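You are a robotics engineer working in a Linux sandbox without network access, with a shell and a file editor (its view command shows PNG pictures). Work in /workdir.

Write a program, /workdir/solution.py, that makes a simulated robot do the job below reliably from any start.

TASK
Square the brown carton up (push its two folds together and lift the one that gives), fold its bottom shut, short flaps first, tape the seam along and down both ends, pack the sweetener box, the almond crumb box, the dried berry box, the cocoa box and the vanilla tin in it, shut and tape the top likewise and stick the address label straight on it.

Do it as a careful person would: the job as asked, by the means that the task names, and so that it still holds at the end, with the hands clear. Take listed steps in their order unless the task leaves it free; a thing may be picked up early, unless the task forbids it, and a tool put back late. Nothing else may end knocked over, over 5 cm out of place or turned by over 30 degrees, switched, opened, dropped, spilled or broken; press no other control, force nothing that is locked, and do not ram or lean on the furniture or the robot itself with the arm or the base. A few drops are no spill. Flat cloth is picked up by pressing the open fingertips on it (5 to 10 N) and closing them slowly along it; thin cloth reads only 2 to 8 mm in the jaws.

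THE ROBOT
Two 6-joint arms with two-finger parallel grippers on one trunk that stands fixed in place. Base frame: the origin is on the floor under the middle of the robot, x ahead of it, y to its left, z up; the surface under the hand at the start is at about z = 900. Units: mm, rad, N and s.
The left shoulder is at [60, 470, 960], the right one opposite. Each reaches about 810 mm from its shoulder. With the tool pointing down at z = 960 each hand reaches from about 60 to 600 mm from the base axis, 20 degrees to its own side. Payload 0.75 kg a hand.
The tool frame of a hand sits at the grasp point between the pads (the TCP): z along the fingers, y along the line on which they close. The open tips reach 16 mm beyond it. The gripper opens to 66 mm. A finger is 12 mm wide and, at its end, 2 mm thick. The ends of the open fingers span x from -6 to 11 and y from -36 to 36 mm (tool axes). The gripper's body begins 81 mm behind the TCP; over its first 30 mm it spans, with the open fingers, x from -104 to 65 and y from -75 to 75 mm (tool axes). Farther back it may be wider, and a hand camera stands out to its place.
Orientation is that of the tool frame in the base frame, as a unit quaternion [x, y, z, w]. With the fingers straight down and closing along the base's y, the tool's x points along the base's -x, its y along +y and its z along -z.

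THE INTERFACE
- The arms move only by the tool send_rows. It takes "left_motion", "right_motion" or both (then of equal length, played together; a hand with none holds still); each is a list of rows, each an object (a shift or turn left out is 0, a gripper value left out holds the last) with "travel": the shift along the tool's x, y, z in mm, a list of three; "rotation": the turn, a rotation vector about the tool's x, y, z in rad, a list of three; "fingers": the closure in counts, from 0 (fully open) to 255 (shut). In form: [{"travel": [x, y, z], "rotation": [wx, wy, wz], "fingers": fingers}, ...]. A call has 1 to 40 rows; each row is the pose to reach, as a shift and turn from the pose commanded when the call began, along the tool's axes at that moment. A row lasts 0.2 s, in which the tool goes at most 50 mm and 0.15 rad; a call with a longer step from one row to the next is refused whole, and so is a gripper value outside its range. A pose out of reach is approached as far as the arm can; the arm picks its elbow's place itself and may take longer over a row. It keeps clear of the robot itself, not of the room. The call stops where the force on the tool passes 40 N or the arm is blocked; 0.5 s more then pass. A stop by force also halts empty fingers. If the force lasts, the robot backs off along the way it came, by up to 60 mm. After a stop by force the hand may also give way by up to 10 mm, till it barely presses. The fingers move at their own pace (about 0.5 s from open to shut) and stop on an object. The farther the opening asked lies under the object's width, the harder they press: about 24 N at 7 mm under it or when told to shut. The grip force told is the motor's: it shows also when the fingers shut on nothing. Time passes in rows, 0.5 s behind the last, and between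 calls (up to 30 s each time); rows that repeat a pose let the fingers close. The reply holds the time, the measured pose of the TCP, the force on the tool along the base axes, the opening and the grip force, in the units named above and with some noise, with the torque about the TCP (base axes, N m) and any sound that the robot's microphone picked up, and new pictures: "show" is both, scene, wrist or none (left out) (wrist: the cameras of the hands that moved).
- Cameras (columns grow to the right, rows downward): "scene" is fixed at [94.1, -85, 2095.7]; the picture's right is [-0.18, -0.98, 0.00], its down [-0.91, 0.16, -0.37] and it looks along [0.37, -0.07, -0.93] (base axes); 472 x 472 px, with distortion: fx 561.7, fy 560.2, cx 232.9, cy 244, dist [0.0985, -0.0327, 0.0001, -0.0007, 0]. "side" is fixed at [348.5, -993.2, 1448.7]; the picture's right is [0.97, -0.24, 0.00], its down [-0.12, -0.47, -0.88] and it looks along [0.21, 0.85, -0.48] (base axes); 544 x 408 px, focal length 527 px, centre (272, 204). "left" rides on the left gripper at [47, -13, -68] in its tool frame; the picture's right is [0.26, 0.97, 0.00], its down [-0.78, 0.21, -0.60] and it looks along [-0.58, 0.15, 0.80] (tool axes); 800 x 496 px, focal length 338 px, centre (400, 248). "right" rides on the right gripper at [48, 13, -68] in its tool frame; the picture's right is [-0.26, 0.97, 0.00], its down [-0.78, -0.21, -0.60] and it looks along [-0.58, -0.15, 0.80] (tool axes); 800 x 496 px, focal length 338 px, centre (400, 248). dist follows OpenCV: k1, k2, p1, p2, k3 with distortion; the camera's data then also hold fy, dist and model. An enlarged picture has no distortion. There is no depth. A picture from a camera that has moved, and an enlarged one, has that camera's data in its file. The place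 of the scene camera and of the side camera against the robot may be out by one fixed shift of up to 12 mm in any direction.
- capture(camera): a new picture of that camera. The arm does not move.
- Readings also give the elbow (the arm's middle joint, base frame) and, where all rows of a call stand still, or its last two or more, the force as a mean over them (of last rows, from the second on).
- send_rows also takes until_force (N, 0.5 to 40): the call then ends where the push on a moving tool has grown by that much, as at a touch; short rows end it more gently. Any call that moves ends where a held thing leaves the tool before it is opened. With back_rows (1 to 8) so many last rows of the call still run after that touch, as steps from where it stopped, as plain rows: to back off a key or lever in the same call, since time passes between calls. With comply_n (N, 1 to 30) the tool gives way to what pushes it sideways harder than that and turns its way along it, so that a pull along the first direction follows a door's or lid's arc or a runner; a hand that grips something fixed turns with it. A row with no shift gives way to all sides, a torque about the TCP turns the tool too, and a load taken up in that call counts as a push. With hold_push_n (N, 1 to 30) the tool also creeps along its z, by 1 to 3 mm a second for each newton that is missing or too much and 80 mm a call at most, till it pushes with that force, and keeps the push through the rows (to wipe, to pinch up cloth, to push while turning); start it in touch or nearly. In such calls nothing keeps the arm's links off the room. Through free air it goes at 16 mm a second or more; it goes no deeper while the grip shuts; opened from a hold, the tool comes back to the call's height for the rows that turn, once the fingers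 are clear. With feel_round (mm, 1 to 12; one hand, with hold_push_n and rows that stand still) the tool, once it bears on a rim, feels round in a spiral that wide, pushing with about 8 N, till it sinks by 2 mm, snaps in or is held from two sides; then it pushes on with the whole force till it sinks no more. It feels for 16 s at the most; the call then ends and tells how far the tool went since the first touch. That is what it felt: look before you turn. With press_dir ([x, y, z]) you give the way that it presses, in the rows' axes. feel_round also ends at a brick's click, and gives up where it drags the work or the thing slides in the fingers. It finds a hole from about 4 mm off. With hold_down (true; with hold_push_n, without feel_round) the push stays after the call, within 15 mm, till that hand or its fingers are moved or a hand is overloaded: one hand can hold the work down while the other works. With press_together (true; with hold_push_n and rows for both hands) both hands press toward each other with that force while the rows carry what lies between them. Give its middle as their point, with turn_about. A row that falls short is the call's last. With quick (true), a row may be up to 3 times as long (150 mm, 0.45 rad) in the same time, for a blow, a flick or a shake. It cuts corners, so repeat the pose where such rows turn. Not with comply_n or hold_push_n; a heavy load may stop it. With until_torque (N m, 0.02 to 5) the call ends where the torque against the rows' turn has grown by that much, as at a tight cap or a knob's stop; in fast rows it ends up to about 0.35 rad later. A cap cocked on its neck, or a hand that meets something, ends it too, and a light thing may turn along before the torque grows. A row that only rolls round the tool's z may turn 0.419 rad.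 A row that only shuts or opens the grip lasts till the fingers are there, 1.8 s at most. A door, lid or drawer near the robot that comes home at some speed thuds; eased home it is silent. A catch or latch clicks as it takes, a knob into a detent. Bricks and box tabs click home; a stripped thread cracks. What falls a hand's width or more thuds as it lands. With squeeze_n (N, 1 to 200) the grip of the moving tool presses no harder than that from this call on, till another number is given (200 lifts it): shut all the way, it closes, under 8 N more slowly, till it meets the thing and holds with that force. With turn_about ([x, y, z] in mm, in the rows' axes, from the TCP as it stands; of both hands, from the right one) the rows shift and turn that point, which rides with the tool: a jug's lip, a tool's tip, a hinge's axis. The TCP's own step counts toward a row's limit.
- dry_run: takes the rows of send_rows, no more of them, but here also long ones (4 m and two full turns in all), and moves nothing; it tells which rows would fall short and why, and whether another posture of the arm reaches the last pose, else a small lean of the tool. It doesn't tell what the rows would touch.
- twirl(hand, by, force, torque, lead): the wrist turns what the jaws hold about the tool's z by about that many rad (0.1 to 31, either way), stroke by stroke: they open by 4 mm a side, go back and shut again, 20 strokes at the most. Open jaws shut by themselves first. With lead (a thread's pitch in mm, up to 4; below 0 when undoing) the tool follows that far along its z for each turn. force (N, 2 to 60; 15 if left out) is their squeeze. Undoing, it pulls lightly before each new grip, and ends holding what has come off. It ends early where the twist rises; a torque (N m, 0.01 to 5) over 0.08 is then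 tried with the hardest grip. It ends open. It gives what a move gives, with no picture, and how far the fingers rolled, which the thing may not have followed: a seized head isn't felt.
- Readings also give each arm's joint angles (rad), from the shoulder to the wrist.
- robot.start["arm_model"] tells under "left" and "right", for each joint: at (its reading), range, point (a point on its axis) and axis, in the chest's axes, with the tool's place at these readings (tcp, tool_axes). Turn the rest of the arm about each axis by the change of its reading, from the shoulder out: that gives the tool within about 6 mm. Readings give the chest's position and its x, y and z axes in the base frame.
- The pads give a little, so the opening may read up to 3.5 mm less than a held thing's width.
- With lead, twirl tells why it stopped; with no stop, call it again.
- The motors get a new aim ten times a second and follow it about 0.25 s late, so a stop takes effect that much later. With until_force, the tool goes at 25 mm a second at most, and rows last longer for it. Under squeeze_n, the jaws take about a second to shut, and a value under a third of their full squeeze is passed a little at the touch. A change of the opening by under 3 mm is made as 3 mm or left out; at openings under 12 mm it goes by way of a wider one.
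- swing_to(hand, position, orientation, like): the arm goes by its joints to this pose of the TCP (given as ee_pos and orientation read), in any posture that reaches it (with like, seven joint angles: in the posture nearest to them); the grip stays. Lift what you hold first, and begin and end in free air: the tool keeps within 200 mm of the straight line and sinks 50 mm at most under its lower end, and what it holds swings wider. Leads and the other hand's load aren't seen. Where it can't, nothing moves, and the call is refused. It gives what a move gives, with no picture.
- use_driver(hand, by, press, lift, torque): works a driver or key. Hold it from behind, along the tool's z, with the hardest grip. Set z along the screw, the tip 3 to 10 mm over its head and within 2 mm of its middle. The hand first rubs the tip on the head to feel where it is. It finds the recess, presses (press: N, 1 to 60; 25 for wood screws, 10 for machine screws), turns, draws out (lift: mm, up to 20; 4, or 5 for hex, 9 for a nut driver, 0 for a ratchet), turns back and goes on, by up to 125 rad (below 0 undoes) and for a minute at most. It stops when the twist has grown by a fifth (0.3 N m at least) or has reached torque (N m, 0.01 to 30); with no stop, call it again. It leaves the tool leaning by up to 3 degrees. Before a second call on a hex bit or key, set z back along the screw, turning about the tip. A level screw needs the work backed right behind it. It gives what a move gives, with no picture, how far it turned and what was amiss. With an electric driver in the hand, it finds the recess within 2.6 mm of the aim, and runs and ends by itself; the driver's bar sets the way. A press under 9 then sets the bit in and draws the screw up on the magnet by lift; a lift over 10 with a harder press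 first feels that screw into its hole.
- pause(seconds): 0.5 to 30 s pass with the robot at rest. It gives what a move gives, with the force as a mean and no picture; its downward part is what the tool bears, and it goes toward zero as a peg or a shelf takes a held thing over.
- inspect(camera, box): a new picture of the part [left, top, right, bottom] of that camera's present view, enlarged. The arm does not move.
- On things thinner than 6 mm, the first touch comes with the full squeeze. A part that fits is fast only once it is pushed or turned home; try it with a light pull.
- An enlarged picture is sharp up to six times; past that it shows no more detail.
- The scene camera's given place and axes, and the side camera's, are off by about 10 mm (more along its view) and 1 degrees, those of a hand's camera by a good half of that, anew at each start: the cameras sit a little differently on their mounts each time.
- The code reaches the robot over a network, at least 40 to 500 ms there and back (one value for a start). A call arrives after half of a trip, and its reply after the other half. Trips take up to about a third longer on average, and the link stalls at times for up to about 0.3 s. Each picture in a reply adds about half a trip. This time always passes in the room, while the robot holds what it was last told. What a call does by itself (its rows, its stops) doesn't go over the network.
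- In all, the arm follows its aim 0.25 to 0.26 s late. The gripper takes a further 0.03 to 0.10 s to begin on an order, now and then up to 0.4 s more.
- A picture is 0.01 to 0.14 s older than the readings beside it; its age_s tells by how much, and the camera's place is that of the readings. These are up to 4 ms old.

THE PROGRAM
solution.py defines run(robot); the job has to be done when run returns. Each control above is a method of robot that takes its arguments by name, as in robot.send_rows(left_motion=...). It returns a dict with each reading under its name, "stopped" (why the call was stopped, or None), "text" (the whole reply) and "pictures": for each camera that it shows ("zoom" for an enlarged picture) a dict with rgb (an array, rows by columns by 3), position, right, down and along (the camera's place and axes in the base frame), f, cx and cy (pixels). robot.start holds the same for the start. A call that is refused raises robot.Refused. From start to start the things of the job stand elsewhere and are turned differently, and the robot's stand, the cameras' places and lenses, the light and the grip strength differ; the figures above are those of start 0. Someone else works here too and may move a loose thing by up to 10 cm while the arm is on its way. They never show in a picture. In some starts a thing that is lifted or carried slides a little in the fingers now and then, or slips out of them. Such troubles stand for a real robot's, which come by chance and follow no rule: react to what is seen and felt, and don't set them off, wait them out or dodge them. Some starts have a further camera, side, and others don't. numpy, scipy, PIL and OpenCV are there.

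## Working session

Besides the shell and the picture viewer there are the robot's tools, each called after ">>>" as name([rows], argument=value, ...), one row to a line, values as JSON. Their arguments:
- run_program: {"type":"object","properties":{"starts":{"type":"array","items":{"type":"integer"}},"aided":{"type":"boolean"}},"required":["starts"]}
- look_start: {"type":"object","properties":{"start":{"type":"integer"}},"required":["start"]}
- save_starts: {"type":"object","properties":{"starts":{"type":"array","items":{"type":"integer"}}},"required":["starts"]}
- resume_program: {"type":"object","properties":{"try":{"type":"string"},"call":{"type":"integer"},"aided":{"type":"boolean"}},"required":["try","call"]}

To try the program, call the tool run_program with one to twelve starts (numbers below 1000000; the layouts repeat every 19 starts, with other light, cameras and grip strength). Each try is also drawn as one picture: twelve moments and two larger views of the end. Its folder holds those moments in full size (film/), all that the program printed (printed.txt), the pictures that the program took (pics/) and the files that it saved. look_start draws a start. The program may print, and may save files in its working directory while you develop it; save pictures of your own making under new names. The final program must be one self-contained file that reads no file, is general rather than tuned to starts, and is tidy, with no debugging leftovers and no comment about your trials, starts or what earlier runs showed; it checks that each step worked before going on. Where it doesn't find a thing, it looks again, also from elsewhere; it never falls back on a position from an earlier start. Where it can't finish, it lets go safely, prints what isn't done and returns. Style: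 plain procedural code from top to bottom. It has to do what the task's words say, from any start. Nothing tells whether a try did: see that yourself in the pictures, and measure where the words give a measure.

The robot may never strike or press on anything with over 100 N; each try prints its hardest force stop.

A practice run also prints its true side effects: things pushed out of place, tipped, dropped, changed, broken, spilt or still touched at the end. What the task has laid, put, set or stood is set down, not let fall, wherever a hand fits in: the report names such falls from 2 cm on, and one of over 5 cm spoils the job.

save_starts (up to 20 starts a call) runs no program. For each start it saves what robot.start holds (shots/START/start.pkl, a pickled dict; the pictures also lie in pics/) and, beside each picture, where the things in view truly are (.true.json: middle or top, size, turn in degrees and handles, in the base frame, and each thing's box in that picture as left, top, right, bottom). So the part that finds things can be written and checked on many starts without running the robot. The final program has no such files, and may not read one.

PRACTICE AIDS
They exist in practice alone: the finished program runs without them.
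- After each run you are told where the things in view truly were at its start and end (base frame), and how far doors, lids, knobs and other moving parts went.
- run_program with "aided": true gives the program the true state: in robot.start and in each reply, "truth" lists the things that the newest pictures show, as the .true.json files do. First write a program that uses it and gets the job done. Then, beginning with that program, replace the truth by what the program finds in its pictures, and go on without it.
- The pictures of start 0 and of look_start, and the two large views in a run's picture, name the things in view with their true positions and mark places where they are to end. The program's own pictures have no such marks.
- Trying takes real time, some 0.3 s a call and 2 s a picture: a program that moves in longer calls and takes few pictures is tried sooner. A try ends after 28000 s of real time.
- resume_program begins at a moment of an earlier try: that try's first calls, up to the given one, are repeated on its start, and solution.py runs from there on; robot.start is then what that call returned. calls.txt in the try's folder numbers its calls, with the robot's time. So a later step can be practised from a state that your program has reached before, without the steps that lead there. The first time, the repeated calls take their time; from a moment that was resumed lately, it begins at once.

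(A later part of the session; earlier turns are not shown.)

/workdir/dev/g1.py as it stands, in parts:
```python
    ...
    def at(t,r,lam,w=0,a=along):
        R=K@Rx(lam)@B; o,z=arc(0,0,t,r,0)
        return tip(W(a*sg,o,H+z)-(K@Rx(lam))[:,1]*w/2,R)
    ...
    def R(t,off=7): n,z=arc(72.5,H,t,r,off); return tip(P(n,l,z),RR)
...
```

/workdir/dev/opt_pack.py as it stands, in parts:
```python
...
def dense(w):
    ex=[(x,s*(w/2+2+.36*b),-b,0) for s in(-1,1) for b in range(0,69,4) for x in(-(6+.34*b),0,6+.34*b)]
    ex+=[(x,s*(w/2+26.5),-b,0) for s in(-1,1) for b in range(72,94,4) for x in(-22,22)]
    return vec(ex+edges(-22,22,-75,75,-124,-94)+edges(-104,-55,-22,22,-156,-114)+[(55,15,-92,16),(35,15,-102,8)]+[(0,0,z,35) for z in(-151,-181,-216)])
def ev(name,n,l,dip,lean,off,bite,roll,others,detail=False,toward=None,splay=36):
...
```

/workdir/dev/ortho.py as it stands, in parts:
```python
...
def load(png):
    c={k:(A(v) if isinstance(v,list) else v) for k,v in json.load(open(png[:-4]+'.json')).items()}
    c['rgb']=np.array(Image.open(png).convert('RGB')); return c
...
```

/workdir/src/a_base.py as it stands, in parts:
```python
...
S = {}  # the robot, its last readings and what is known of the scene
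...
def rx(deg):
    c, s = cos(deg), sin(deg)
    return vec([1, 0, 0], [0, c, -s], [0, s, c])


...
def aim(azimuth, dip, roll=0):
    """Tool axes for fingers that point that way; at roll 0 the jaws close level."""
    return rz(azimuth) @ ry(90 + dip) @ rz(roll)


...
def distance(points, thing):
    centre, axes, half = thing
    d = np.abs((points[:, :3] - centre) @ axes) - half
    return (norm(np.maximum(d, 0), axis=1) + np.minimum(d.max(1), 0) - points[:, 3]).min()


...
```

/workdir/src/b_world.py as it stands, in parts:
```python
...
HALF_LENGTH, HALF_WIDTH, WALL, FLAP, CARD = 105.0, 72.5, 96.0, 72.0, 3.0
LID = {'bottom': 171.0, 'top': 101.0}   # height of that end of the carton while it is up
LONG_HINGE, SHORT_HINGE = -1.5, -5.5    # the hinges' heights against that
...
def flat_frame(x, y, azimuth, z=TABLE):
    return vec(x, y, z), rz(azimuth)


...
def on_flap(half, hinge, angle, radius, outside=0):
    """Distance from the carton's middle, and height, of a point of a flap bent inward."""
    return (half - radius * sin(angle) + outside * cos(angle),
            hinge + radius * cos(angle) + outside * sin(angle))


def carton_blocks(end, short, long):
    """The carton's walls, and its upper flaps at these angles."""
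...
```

```bash
cd /workdir; for s in 0 10 15; do echo == $s; grep -A24 -E "^[0-9]+ over" runs/062_start$s/log.txt | grep -v CKPT | cut -c1-130 | head -19; done
```

```text
== 0
49 over r [ 420. -100.  986.] lag [1.7 0.8 8.7] rot 1.4 F [ 0 -3  4] w 3.6
    49  C[ 487 -299  926] y-98 t12 Bb=-6 Bw=45 Fb=2 Lw=135
    50 hang C[ 493 -314  958] y-98 t4 Bb=-6 Bw=92 Lw=88
    51 up C[ 352 -287 1048] y-55 t63 Bb=-11 Bw=94 Lw=86
53 stood r [ 412. -119. 1116.] lag [-2.9  0.3  9.2] rot 1.1 F [ 7  7 12] w 2.6
    53  C[ 363 -288 1037] y-52 t88 Bb=5 Bw=87 Lw=93
    56 free C[ 379 -286 1021] y-42 t90 Bb=-3 Bw=88 Lb=-2 Lw=92 Rw=92
    carton [ 427.  -229.5] psi 47.9 shear 1.8
    carton [ 436.  -181.5] psi 38.7 shear -3.9
    72 ready C[ 375 -224 1021] y-51 t90 Bb=-3 Bw=95 Lb=-2 Lw=85 Rw=85
    73 80 C[ 348 -233 1021] y-40 t90 Bb=-30 Bw=117 Fb=-2 Lb=8 Lw=63 Rb=53 Rw=63
74 in l [ 417. -123. 1099.] lag [ 0.1  1.4 39.3] rot 4.3 F [ 4 -8 15] w 0.0
  STOP 75 stopped in row 6 (right hand): the force on the tool passed its limit at 40 N (the readings are from after the stop); th
    76 130 C[ 353 -232 1021] y-40 t90 Bb=-35 Bw=115 Fb=-2 Lb=8 Lw=65 Rb=57 Rw=65
78 squeezed r [ 515. -246. 1088.] lag [ 3.7 -1.2 59.2] rot 8.1 F [ 2  0 32] w 19.9
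    78  C[ 355 -234 1021] y-40 t90 Bb=-35 Bw=114 Fb=-2 Lb=8 Lw=66 Rb=58 Rw=66
    80 free C[ 344 -218 1021] y-41 t90 Bb=-34 Bw=121 Fb=-3 Lb=10 Lw=59 Rb=33 Rw=59
    carton [301. -24.] psi 0.0 shear -11.2
    90 130 C[165   3 840] y-90 t28 Bb=-18 Bw=97 Lw=83 Rw=83
== 10
36 over r [370. -45. 988.] lag [ 2.2  1.6 10.7] rot 2.0 F [ 0 -5  6] w 5.5
    36  C[ 424 -273  934] y-104 t17 Bb=-8 Bw=45 Fb=2 Lb=2 Lw=135
    37 hang C[ 440 -274  936] y-104 t2 Bb=-11 Bw=90 Lw=90
    38 up C[ 319 -261 1044] y-53 t62 Bb=-12 Bw=93 Lw=87
40 stood r [ 382.  -91. 1113.] lag [ 0.3 -0.3  5.6] rot 0.9 F [ 8 10 13] w 2.4
    40  C[ 331 -259 1036] y-51 t89 Bb=6 Bw=86 Lw=94
    43 free C[ 340 -263 1021] y-47 t90 Bb=-2 Bw=87 Lb=-2 Lw=93
    carton [ 391. -209.] psi 43.1 shear 3.5
    carton [ 393.5 -185.5] psi 39.3 shear -6.3
    63 ready C[ 331 -226 1021] y-50 t90 Bb=-2 Bw=97 Lb=-2 Lw=83 Rw=83
    64 80 C[ 275 -239 1021] y-17 t90 Bb=-2 Bw=112 Rb=8 Rw=68
65 in l [ 371. -129. 1064.] lag [-0.5 -1.4  4.5] rot 1.0 F [  4 -11   6] w 0.0
    66 130 C[ 275 -240 1021] y-17 t90 Bw=113 Lb=9 Lw=67 Rb=6 Rw=67
68 squeezed r [ 469. -239. 1049.] lag [-1.9  4.3 20.3] rot 2.9 F [ 3  1 15] w 20.6
    68  C[ 275 -241 1021] y-17 t90 Bb=-3 Bw=113 Lb=8 Lw=67 Rb=14 Rw=67
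    70 free C[ 278 -243 1021] y-16 t90 Bb=-3 Bw=114 Lb=3 Lw=66 Rb=6 Rw=66
    carton [ 326.5 -186. ] psi 73.2 shear -23.0
    77 130 C[ 270 -243 1021] y-20 t89 Bb=-3 Bt=4 Bw=110 Lb=5 Lw=70
79 squeezed r [ 230. -130. 1039.] lag [-10.4   7.    9.7] rot 2.1 F [-6  2 16] w 22.3
== 15
50 over r [ 369. -159.  984.] lag [0.9 3.4 7. ] rot 1.6 F [ 0 -3  6] w 3.4
    50  C[ 461 -343  930] y-90 t15 Bb=-7 Bw=45 Fb=2 Lw=135
    51 hang C[ 456 -367  960] y-92 t6 Bb=-7 Bw=93 Lw=87
    52 up C[ 338 -301 1040] y-52 t62 Bb=-10 Bw=93 Lw=87
54 stood r [ 401. -143. 1118.] lag [-1.9 -1.2 11.3] rot 1.5 F [ 6  6 13] w 2.4
    54  C[ 347 -299 1033] y-51 t90 Bb=8 Bt=2 Bw=90 Lw=90
    57 free C[ 351 -303 1021] y-50 t90 Bw=87 Lw=93 Rw=93
    carton [ 405.5 -252.5] psi 39.7 shear 3.1
    carton [ 393.5 -237.5] psi 39.7 shear -5.7
    72 ready C[ 332 -279 1021] y-50 t90 Bw=96 Lw=84 Rw=84
    73 80 C[ 306 -296 1021] y-38 t90 Bb=-29 Bw=112 Fb=-3 Lb=14 Lw=68 Rb=56 Rw=68
74 in l [ 372. -180. 1102.] lag [-0.9  1.1 41.9] rot 4.4 F [-1  4 12] w 0.0
  STOP 75 stopped in row 6 (right hand): the force on the tool passed its limit at 40 N (the readings are from after the stop); th
  STOP 76 stopped in row 5 (right hand): the force on the tool passed its limit at 40 N (the readings are from after the stop); th
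FAILED long the arm was stopped
```

```bash
cd /workdir; python3 - <<'E'
import pickle,numpy as np
st=pickle.load(open('runs/062_start15/ck_stand.pkl','rb'))
T=st['truth']; f=T['brown carton']; print(f)
import math
o=np.array(f['centre']); a=math.radians(f['yaw']); 
for n,t in T.items():
    if n.startswith('brown carton '): print(n[13:],t['centre'],t.get('size'),t.get('now'),{k:v for k,v in t.items() if k not in('name','centre','size','now','box','shut','open')})
E
grep -B2 -A3 "carton \[" runs/060_start15/log.txt | head -5; sed -n 66,76p runs/062_start10/calls.txt | cut -c1-100
```

```text
{'name': 'brown carton', 'centre': [332.0, -279.0, 1021.0], 'size': [210.0, 96.0, 4.0], 'yaw': -50.0, 'tilt': 90, 'foot_top_z': [973.0, 1070.0]}
    carton [ 395. -238.] psi 39.3 shear -2.0
    60  C[ 336 -283 1021] y-50 t90 Rw=88
    66 ready C[ 336 -283 1021] y-50 t90 Bw=92 Lw=88 Rw=88
    67 20 C[ 332 -281 1021] y-51 t90 Bw=93 Lb=14 Lw=87 Rb=15 Rw=87
--
66 147.1 s send_rows
67 149.3 s send_rows
68 158.9 s pause
69 160.5 s send_rows
70 163.5 s send_rows
71 166.3 s send_rows
72 172.4 s send_rows
73 173.2 s send_rows
74 178.6 s send_rows
75 180.0 s send_rows
76 181.2 s send_rowsTraceback (most recent call last):
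  File "<stdin>", line 7, in <module>
KeyError: 'centre'
```

```bash
cd /workdir; python3 - <<'E'
import pickle,numpy as np
st=pickle.load(open('runs/062_start15/ck_stand.pkl','rb'))
T=st['truth']
for n,t in T.items():
    if n.startswith('brown carton '): print(n[13:],{k:v for k,v in t.items() if k not in('name','box','shut','open','kind')})
E
ls runs/062_start10/film runs/062_start10/pics | head -30
```

```text
inside {'top': [389.0, -231.0, 1064.0], 'size': [198.0, 133.0], 'yaw': -50.0}
left bottom flap {'centre': [325.0, -155.0, 1103.0], 'handles': [[344.0, -141.0, 1131.0]], 'moves': 'turns', 'axis': [0.83, 0.55, 0.0], 'pivot': [325.0, -155.0, 1066.0], 'now': -1.1, 'shut_open': [90.0, 0.0]}
front bottom flap {'centre': [332.0, -279.0, 1107.0], 'handles': [[311.0, -252.0, 1135.0]], 'moves': 'turns', 'axis': [-0.64, 0.77, 0.0], 'pivot': [332.0, -279.0, 1070.0], 'now': 0.6, 'shut_open': [90.0, 0.0]}
left wall {'centre': [325.0, -155.0, 1021.0], 'moves': 'turns', 'axis': [0.0, 0.0, 1.0], 'pivot': [386.0, -117.0, 1021.0], 'now': 83.7, 'shut_open': [90.0, 0.0]}
back bottom flap {'centre': [455.0, -196.0, 1107.0], 'handles': [[476.0, -223.0, 1135.0]], 'moves': 'turns', 'axis': [0.64, -0.77, 0.0], 'pivot': [455.0, -196.0, 1070.0], 'now': 1.1, 'shut_open': [90.0, 0.0]}
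right bottom flap {'centre': [462.0, -319.0, 1103.0], 'handles': [[443.0, -332.0, 1131.0]], 'moves': 'turns', 'axis': [-0.83, -0.55, 0.0], 'pivot': [462.0, -319.0, 1066.0], 'now': 0.0, 'shut_open': [90.0, 0.0]}
left top flap {'centre': [336.0, -170.0, 940.0], 'handles': [[336.0, -170.0, 912.0]], 'moves': 'turns', 'axis': [-0.74, -0.68, 0.0], 'pivot': [337.0, -170.0, 977.0], 'now': -1.0, 'shut_open': [90.0, 0.0]}
right wall {'centre': [462.0, -319.0, 1021.0], 'moves': 'turns', 'axis': [0.0, 0.0, 1.0], 'pivot': [401.0, -358.0, 1021.0], 'now': 83.7, 'shut_open': [90.0, 0.0]}
back wall {'centre': [455.0, -196.0, 1021.0], 'moves': 'turns', 'axis': [0.0, 0.0, 1.0], 'pivot': [521.0, -278.0, 1021.0], 'now': 96.3, 'shut_open': [90.0, 0.0]}
back top flap {'centre': [460.0, -203.0, 936.0], 'handles': [[459.0, -203.0, 908.0]], 'moves': 'turns', 'axis': [-0.64, 0.77, 0.0], 'pivot': [460.0, -202.0, 973.0], 'now': 1.3, 'shut_open': [90.0, 0.0]}
front top flap {'centre': [332.0, -278.0, 936.0], 'handles': [[333.0, -278.0, 908.0]], 'moves': 'turns', 'axis': [0.64, -0.77, 0.0], 'pivot': [332.0, -279.0, 973.0], 'now': 0.9, 'shut_open': [90.0, 0.0]}
right top flap {'centre': [462.0, -319.0, 940.0], 'handles': [[462.0, -319.0, 912.0]], 'moves': 'turns', 'axis': [0.83, 0.55, 0.0], 'pivot': [462.0, -319.0, 977.0], 'now': -0.0, 'shut_open': [90.0, 0.0]}
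runs/062_start10/film:
00_0s.png
01_26s.png
02_38s.png
03_59s.png
04_84s.png
05_106s.png
06_118s.png
07_144s.png
08_183s.png
09_227s.png
10_259s.png
11_301s.png

runs/062_start10/pics:
000_left.json
000_left.png
000_right.json
000_right.png
000_scene.json
000_scene.png
000_side.json
000_side.png
148_zoom.json
148_zoom.png
```

```bash
cd /workdir; grep -n "def fold" -A14 dev/g1.py | cut -c1-200 | head -24; cat > dev/tp5.py <<'E'
exec(open('dev/opt_pack.py').read().split("def ev(")[0])
S['carton']=K=flat_frame(0,0,0)
B=carton_blocks('bottom',0,0)
for side in(1,-1):
  obs=B[:4]+([B[6],B[7]] if side==1 else [B[4],B[5]])
  for dip in(80,88):
    for n in(0,10,20,30):
      o=[]
      for a in(40,45,50,55,60):
        out,up=on_flap(HALF_LENGTH,LID['bottom']+SHORT_HINGE,a,52); p=at(K,n,side*out,up); R=rx(side*a)@aim(0,dip)
        P=dense(3); P[:,:3]=p+P[:,:3]@R.T; o.append(round(min(distance(P,b) for b in obs)))
      print(side,dip,n,o)
E
python3 dev/tp5.py
```

```text
1:def fold(name,H,last,along=10,beta=8,t1=50,more=None,to=None):
2-    W,K=wall(name); sg=1 if K[0,0]-K[1,0]*0.3>0 else -1
3-    if name in('near','far'): sg=1 if K[1,0]>0 else -1; beta=abs(beta)
4-    B=Rz(0 if sg>0 else 180)@tilt(0,90-beta,0)
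5-    def at(t,r,lam,w=0,a=along):
6-        R=K@Rx(lam)@B; o,z=arc(0,0,t,r,0)
7-        return tip(W(a*sg,o,H+z)-(K@Rx(lam))[:,1]*w/2,R)
8-    move(right=[at(0,98,0),at(0,84,0)],v=30,fingers={'right':90}); settle('right'); move(right=at(0,54,0),v=10); grip('right',255); rep('right'); cart('pinch')
9-    if to:
10-        P,K0=kframe(); D=Rz(to[2])@K0.T; W0=W; o0=P(0,0,0)
11-        W=lambda *a: A(to[0],to[1],0)+D@(W0(*a)-o0); K=D@K
12-        move(right=at(0,55,0),v=8,w=.04); cart('moved'); kframe()
13-    move(right=[at(t,50,t) for t in np.linspace(0,t1,6)],v=5,w=.06,keep=True); cart('bent')
14-    ws=[8,14,20,26,32,38,44,44]
15-    play({'right':[at(t1+3+k,50,t1,w) for k,w in enumerate(ws)]},{'right':[255-w*255/66 for w in [3]+ws[:-1]]},keep=True); rep('right'); cart('open')
1 80 0 [20, 13, 5, -3, -12]
1 80 10 [21, 15, 8, 1, -5]
1 80 20 [25, 19, 14, 7, -1]
1 80 30 [24, 24, 20, 6, 0]
1 88 0 [28, 21, 14, 3, -1]
1 88 10 [32, 26, 15, 2, 0]
1 88 20 [24, 24, 15, 2, -1]
1 88 30 [14, 14, 14, 7, 6]
-1 80 0 [0, -8, -15, -15, -15]
-1 80 10 [4, -3, -5, -5, -5]
-1 80 20 [10, 6, 5, 5, -1]
-1 80 30 [19, 16, 15, 6, 0]
-1 88 0 [10, 3, -3, -3, -3]
-1 88 10 [17, 11, 7, 2, 0]
-1 88 20 [24, 20, 15, 2, -1]
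-1 88 30 [14, 14, 14, 7, 6]
```

```bash
cd /workdir; ls; wc -l src/*.py dev/*.py; cat src/a_base.py
```

```text
dev
mont.py
pics
runs
shots
show_truth.py
solution.py
src
start0
   410 src/a_base.py
    67 src/b_world.py
   418 src/d_steps.py
   165 src/e_tape.py
   202 src/f_pack.py
    58 src/g_label.py
     4 dev/c16.py
     7 dev/cams.py
    56 dev/devlib.py
    72 dev/dry.py
    13 dev/e1.py
    13 dev/e10.py
    13 dev/e11.py
    21 dev/e12.py
     7 dev/e13.py
     4 dev/e14.py
    17 dev/e15.py
     9 dev/e16.py
    13 dev/e17.py
    13 dev/e18.py
    21 dev/e19.py
    16 dev/e2.py
    13 dev/e20.py
    19 dev/e21.py
    13 dev/e22.py
    11 dev/e23.py
    18 dev/e3.py
    12 dev/e4.py
    33 dev/e5.py
    29 dev/e6.py
    20 dev/e7.py
    23 dev/e8.py
    21 dev/e9.py
    15 dev/fit_k.py
    22 dev/fit_sag.py
    31 dev/g0.py
    50 dev/g1.py
    15 dev/hm.py
    12 dev/k1.py
   240 dev/lib.py
   147 dev/lib0.py
    10 dev/mk.py
    32 dev/opt_pack.py
    17 dev/orth2.py
    16 dev/ortho.py
    15 dev/r1.py
    28 dev/sim.py
    20 dev/tp.py
    15 dev/tp2.py
    11 dev/tp3.py
    27 dev/tp4.py
    12 dev/tp5.py
    49 dev/truth.py
     7 dev/x1.py
  2622 total
"""Makes up the brown carton, packs it, tapes it and labels it.

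Units are mm, degrees and seconds; joint angles are in rad.
A frame is (origin, axes). The carton's frame has its origin on the table under the
carton's middle, and the axes: across (away from the robot), along (to the left), up.
A hand's pose is (point between the fingertips, tool axes[, opening of the jaws[, force that it exerts]]).
"""
import itertools
import re

import cv2
import numpy as np
from scipy.optimize import least_squares
from scipy.spatial.transform import Rotation

S = {}  # the robot, its last readings and what is known of the scene


class Failed(Exception):
    """A step could not be done."""


# ---------------------------------------------------------------- geometry

def vec(*a):
    return np.array(a if len(a) > 1 else a[0], float)


X, Y, UP = np.eye(3)
norm = np.linalg.norm


def unit(v):
    return v / norm(v)


def sin(deg):
    return np.sin(np.radians(deg))


def cos(deg):
    return np.cos(np.radians(deg))


def rx(deg):
    c, s = cos(deg), sin(deg)
    return vec([1, 0, 0], [0, c, -s], [0, s, c])


def ry(deg):
    c, s = cos(deg), sin(deg)
    return vec([c, 0, s], [0, 1, 0], [-s, 0, c])


def rz(deg):
    c, s = cos(deg), sin(deg)
    return vec([c, -s, 0], [s, c, 0], [0, 0, 1])


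def rot(v):
    return Rotation.from_rotvec(v).as_matrix()


def rotvec(R):
    return Rotation.from_matrix(R).as_rotvec()


def heading(v):
    return np.degrees(np.arctan2(v[1], v[0]))


def wrap(deg, period=360):
    return (deg + period / 2) % period - period / 2


def aim(azimuth, dip, roll=0):
    """Tool axes for fingers that point that way; at roll 0 the jaws close level."""
    return rz(azimuth) @ ry(90 + dip) @ rz(roll)


def at(frame, *local):
    return frame[0] + frame[1] @ vec(*local)


def local(frame, p):
    return (p - frame[0]) @ frame[1]


# ---------------------------------------------------------------- the arms

SHOULDER = {'left': vec(60, 470, 960), 'right': vec(60, -470, 960)}
MIRROR = {'left': -1, 'right': 1}
UPPER_ARM, FOREARM, HAND, ELBOW_OFFSET = 305.94, 300.0, 216.0, 0.1974
TIP = 16.0       # fingertips beyond the TCP
REACH = 595.0    # shoulder to wrist
OPEN = 66.0
Q_LOW = vec(-3.02, -1.78, 0.06, -3.02, 0.03, -3.02)
Q_HIGH = vec(3.02, 1.19, 3.07, 3.02, 2.17, 3.02)
FRICTION = vec(.0045, .008, .008, .0024, .003, .005)  # how far each joint trails its command
STIFFNESS = vec(75, 180, 180, 68, 45, 23) * 1000      # N mm a rad
NO_FORCE = np.zeros(3)
EMPTY = {'lever': np.zeros(3), 'weight': 0, 'centre': np.zeros(3)}  # where a hand presses, and its load


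def forward(hand, q):
    """Fingertips, tool axes, elbow and wrist for six joint angles."""
    d, m = np.degrees(q), MIRROR[hand]
    base = rz(m * d[0])
    fore = base @ ry(d[1] + d[2])
    R = fore @ rz(m * d[3]) @ ry(d[4]) @ rz(m * d[5])
    elbow = SHOULDER[hand] + base @ ry(np.degrees(q[1] + ELBOW_OFFSET))[:, 2] * UPPER_ARM
    wrist = elbow + fore[:, 2] * FOREARM
    return wrist + R[:, 2] * HAND, R, elbow, wrist


def inverse(hand, p, R):
    """Joint angles for a pose, or None."""
    d, m = p - R[:, 2] * HAND - SHOULDER[hand], MIRROR[hand]
    far = norm(d)
    if not 60 < far < UPPER_ARM + FOREARM - 1:
        return None
    turn, lean = np.arctan2(d[1], d[0]), np.arccos(d[2] / far)
    a = np.arccos((UPPER_ARM**2 + far**2 - FOREARM**2) / (2 * UPPER_ARM * far))
    b = np.arccos((FOREARM**2 + far**2 - UPPER_ARM**2) / (2 * FOREARM * far))
    M = (rz(np.degrees(turn)) @ ry(np.degrees(lean + b))).T @ R
    q = vec(m * turn, lean - a - ELBOW_OFFSET, a + b + ELBOW_OFFSET,
            m * np.arctan2(M[1, 2], M[0, 2]), np.arccos(np.clip(M[2, 2], -1, 1)),
            m * np.arctan2(M[2, 1], -M[2, 0]))
    return q if (q > Q_LOW).all() and (q < Q_HIGH).all() else None


def stretch(hand, p, R):
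    return norm(p - R[:, 2] * HAND - SHOULDER[hand])


def reachable(hand, p, R, *_):
    return stretch(hand, p, R) <= REACH and inverse(hand, p, R) is not None


def within_reach(hand, p, R):
    """The tool axes, leaned about the fingertips as far as the arm's length demands."""
    if stretch(hand, p, R) <= REACH:
        return R
    d = p - SHOULDER[hand]
    allowed = np.arccos(np.clip((d @ d + HAND**2 - REACH**2) / (2 * HAND * norm(d)), -1, 1))
    return rot(unit(np.cross(R[:, 2], d)) * (np.arccos(R[:, 2] @ unit(d)) - allowed)) @ R


def sag(hand, q):
    """How far the joints give under the arm's own weight."""
    _, R, elbow, wrist = forward(hand, q)
    out = vec(np.cos(q[0]), MIRROR[hand] * np.sin(q[0]), 0)
    upper, fore = (elbow - SHOULDER[hand]) @ out / 300, (wrist - elbow) @ out / 300
    tool, moment = R[:, 2] @ out, np.cross(UP, R[:, 2])
    pitch_axis = R @ rz(-MIRROR[hand] * np.degrees(q[5]))[:, 1]
    return vec(0, .0164 * upper + .0097 * fore + .0047 * tool, .011 * fore - .002 * tool,
               .015 * MIRROR[hand] * moment @ unit(wrist - elbow), .005 * moment @ pitch_axis, 0)


def give(hand, q, force, lever):
    """How far the joints give when a point of the tool exerts a force."""
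    def point(angles):
        tip, R = forward(hand, angles)[:2]
        return tip + R @ lever

    if not force.any():
        return 0
    return vec([(point(q + step) - point(q)) @ force for step in np.eye(6) * 1e-4]) / 1e-4 / STIFFNESS


# ---------------------------------------------------------------- clearance

def hand_points(hand, opening):
    """Points on the hand's surface (x, y, z from the fingertips, radius) in tool axes."""
    points = []
    for side in (-1, 1):
        for back in (0, 12, 24, 36, 52, 68):
            wide, thick = 6 + .34 * back, 2 + .36 * back
            points += [(x, side * (opening / 2 + y), -back, 0)
                       for x in (-wide, 0, wide) for y in (0, thick)]
    points += [(x, y, z, 0) for x in (-22, 22) for y in range(-75, 76, 15) for z in (-94, -124)]
    points += [(x, y, z, 0) for x in (-104, -80, -55) for y in (-22, 0, 22) for z in (-114, -156)]
    points += [(55, 15 * MIRROR[hand], -92, 16), (35, 15 * MIRROR[hand], -102, 8)]
    return vec(points + [(0, 0, z, 35) for z in (-151, -181, -216)])


def block(centre, axes, size):
    return vec(centre), axes, vec(size) / 2


def distance(points, thing):
    centre, axes, half = thing
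    d = np.abs((points[:, :3] - centre) @ axes) - half
    return (norm(np.maximum(d, 0), axis=1) + np.minimum(d.max(1), 0) - points[:, 3]).min()


def clearance(hand, p, R, opening, things):
    """The least distance between the hand in that pose and some blocks."""
    points = hand_points(hand, opening)
    points[:, :3] = p + points[:, :3] @ R.T
    return min((distance(points, t) for t in things), default=99.)


# ---------------------------------------------------------------- motion

def note(reply):
    """Keeps the readings of a reply, and what was heard."""
    S['calls'] += 1  #D
    S['read'].update(reply)
    S['heard'] += [word.strip() for word in (reply.get('heard') or '').split(',') if word]
    dev_note(reply)  #D
    return reply


def where(hand):
    R = Rotation.from_quat(S['read'][hand + '_orientation']).as_matrix()
    return vec(S['read'][hand + '_ee_pos']) + R[:, 2] * TIP, R


def width(hand):
    return S['read'][hand + '_grip_width']


def goal(hand):
    return S[hand]['goal']


def lag(hand):
    """From where the fingertips, or the point of the tool that they hold, are told to be to where they are."""
    return where(hand)[0] - goal(hand)[0] + (where(hand)[1] - goal(hand)[1]) @ S[hand]['lever']


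def restart_arm(hand):
    """Takes a free arm's state from its readings."""
    q = np.delete(vec(S['read'][hand + '_joint angles']), 2)
    arm = S.setdefault(hand, {'goal': (None, None, width(hand)), **EMPTY})
    arm.update(goal=(*where(hand), arm['goal'][2], NO_FORCE), sent=forward(hand, q - sag(hand, q))[:2],
               q=q, slack=np.zeros(6), trim=np.zeros(6))


def in_full(pose, last):
    """A pose with the last opening and with no force, unless it gives them."""
    return (*pose, *(last[2], NO_FORCE)[len(pose) - 2:])


def between(a, b, t):
    """The pose at the share t of the way from a to b."""
    return (a[0] + (b[0] - a[0]) * t, a[1] @ rot(rotvec(a[1].T @ b[1]) * t),
            *(u + (v - u) * t for u, v in zip(a[2:], b[2:])))


def rows_needed(a, b, speed, spin):
    turn = np.degrees(norm(rotvec(a[1].T @ b[1])))
    harder = norm(b[3] - a[3]) if len(a) > 3 else 0
    return max(1, int(np.ceil(max(norm(b[0] - a[0]) / speed, turn / spin, harder / 1.5) - 1e-6)))


def commands(hand, path, keep_trim):
    """What to tell the arm so that it follows the path despite sag, friction and the force that it exerts."""
    arm, out = dict(S[hand]), []
    for pose in path:
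        p, R, opening, force = in_full(pose, arm['goal'])
        if not keep_trim:
            moved = norm(p - arm['goal'][0]) / 200 + norm(rotvec(R.T @ arm['goal'][1]))
            arm['trim'] = arm['trim'] * np.exp(-moved)
        R = within_reach(hand, p, R)
        aimed = p + arm['trim'][:3]
        q = inverse(hand, aimed, within_reach(hand, aimed, rot(arm['trim'][3:]) @ R))
        if q is None or np.abs(q - arm['q']).max() > 1.2:
            dev_reach(hand, p, R, q, arm['q'])  #D
            raise Failed(f'the {hand} hand cannot reach {p.round()}')
        arm['slack'] = np.clip(arm['slack'] + 2 * (q - arm['q']) / FRICTION, -1, 1)
        arm['q'], arm['goal'] = q, (p, R, opening, force)
        told = (q - sag(hand, q) + FRICTION * arm['slack'] + give(hand, q, force, arm['lever'])
                + give(hand, q, arm['weight'] * UP, arm['centre']))
        out.append((*forward(hand, told)[:2], opening))
    return out, arm


def row(start, pose):
    tcp, tcp0 = pose[0] - pose[1][:, 2] * TIP, start[0] - start[1][:, 2] * TIP
    return {'travel': ((tcp - tcp0) @ start[1]).tolist(),
            'rotation': rotvec(start[1].T @ pose[1]).tolist(),
            'fingers': int(round(255 * (1 - np.clip(pose[2] / OPEN, 0, 1))))}


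def play(paths, keep_trim=False, stops=1):
    """Runs equally long lists of poses, one for each moving hand. It goes on after so many stops."""
    planned = {h: commands(h, path, keep_trim) for h, path in paths.items()}
    dev_path(paths)  #D
    poses, places = {h: [(*S[h]['sent'], planned[h][0][0][2])] for h in paths}, []
    for place, step in enumerate(zip(*(planned[h][0] for h in paths))):
        n = max(rows_needed(poses[h][-1], pose, 46, 8.4) for h, pose in zip(paths, step))
        places += [place] * n
        for h, pose in zip(paths, step):
            last = poses[h][-1]
            poses[h] += [between(last, pose, k / n) for k in range(1, n + 1)]
    done, size = 0, int(np.ceil(len(places) / np.ceil(len(places) / 40)))
    while done < len(places):
        end = min(len(places), done + size)
        for h in paths:
            for k in range(done + 1, end + 1):
                if norm(rotvec(poses[h][done][1].T @ poses[h][k][1])) > 2.8:
                    end = min(end, k - 1)
        motion = {h + '_motion': [row(poses[h][done], pose) for pose in poses[h][done + 1:end + 1]]
                  for h in paths}
        for h in paths:
            S[h] = {**planned[h][1], 'sent': poses[h][end][:2]}
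        reply = note(S['robot'].send_rows(**motion))
        if reply.get('stopped'):
            found = re.search(r'row (\d+)', reply['stopped'])
            place = places[min(done + int(found[1]), end) - 1 if found else done]
            return go_on({h: path[place:] for h, path in paths.items()}, reply['stopped'], keep_trim, stops)
        if 'out of reach' in reply['text']:
            for h in paths:
                restart_arm(h)
            raise Failed('a pose was out of reach')
        done = end


def go_on(rest, why, keep_trim, stops):
    """Plays the rest of a motion after a stop, at which both hands' commands fell back to their readings."""
    length = len(next(iter(rest.values())))
    paths = {h: rest.get(h, [goal(h)] * length) for h in SHOULDER}
    for h in SHOULDER:
        trim = S[h]['trim']
        restart_arm(h)
        S[h].update(sent=where(h), trim=trim)
    slipped = 'left the tool' in why
    if not (slipped or stops):
        raise Failed('the arm was stopped')
    for h in SHOULDER:
        first = in_full(paths[h][0], goal(h))
        paths[h] = [between(goal(h), first, k / 5) for k in range(1, 5)] + paths[h]
    play(paths, keep_trim, stops - (not slipped))


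def move(speed=30, spin=7, keep_trim=False, **ways):
    """Moves hands together through a pose or a list of poses, at mm and degrees a row."""
    ways = {h: way if isinstance(way, list) else [way] for h, way in ways.items()}
    paths, last = {h: [] for h in ways}, {h: goal(h) for h in ways}
    for i in range(max(map(len, ways.values()))):
        to = {h: in_full(way[min(i, len(way) - 1)], last[h]) for h, way in ways.items()}
        n = max(rows_needed(last[h], to[h], speed, spin) for h in ways)
        for h in ways:
            paths[h] += [between(last[h], to[h], k / n) for k in range(1, n + 1)]
        last = to
    play(paths, keep_trim)


def shifted(hand, offset):
    return goal(hand)[0] + offset, *goal(hand)[1:3]


def jaws(hand, opening):
    """Opens or shuts the jaws and gives the width that they come to."""
    p, R, _, force = goal(hand)
    play({hand: [(p, R, opening, force)]}, True)
    return width(hand)


def wait(seconds):
    note(S['robot'].pause(seconds=seconds))


def settle(*hands, within=1.2):
    """Trims the commands until free hands are where they are told to be."""
    for _ in range(3):
        off = [h for h in hands if within < norm(lag(h)) < 25]
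        if not off:
            return
        for h in off:
            error = np.concatenate([where(h)[0] - goal(h)[0], rotvec(where(h)[1] @ goal(h)[1].T)])
            S[h]['trim'] = S[h]['trim'] - 0.8 * error
        play({h: [goal(h)] for h in off}, True)


def lower_until_stopped(hand, most, step=5):
    """Lowers a hand until it stays behind its command, and gives its fingertips' height."""
    for _ in range(int(np.ceil(most / step))):
        move(speed=step, keep_trim=True, **{hand: shifted(hand, -step * UP)})
        if lag(hand)[2] > 4.5:
            return where(hand)[0][2]
    raise Failed(f'the {hand} hand met nothing below it')


def press_down(hand, newtons):
    """Presses on what is just under the fingertips, and gives their height."""
    for _ in range(3):
        p, R, opening, force = goal(hand)
        move(speed=6, keep_trim=True, **{hand: (p + UP * lag(hand)[2] * force.any(), R, opening, -newtons * UP)})
        if abs(lag(hand)[2]) < 4:
            break
    return where(hand)[0][2]


def joint_path(hand, pose):
    """Poses on the way to one far off, with the joints turning evenly."""
    p, R, opening, _ = in_full(pose, goal(hand))
    q0, q1 = S[hand]['q'], inverse(hand, p, within_reach(hand, p, R))
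    if q1 is None:
        dev_reach(hand, p, R, q1, q0)  #D
        raise Failed(f'the {hand} hand cannot reach {p.round()}')
    n = int(np.abs(q1 - q0).max() / 0.15) + 2
    return [(*forward(hand, q0 + (q1 - q0) * k / n)[:2], opening) for k in range(1, n + 1)]


def swing(speed=44, **poses):
    """Brings hands to far poses through free air."""
    move(speed=speed, spin=8.2, **{h: joint_path(h, pose) for h, pose in poses.items()})
```

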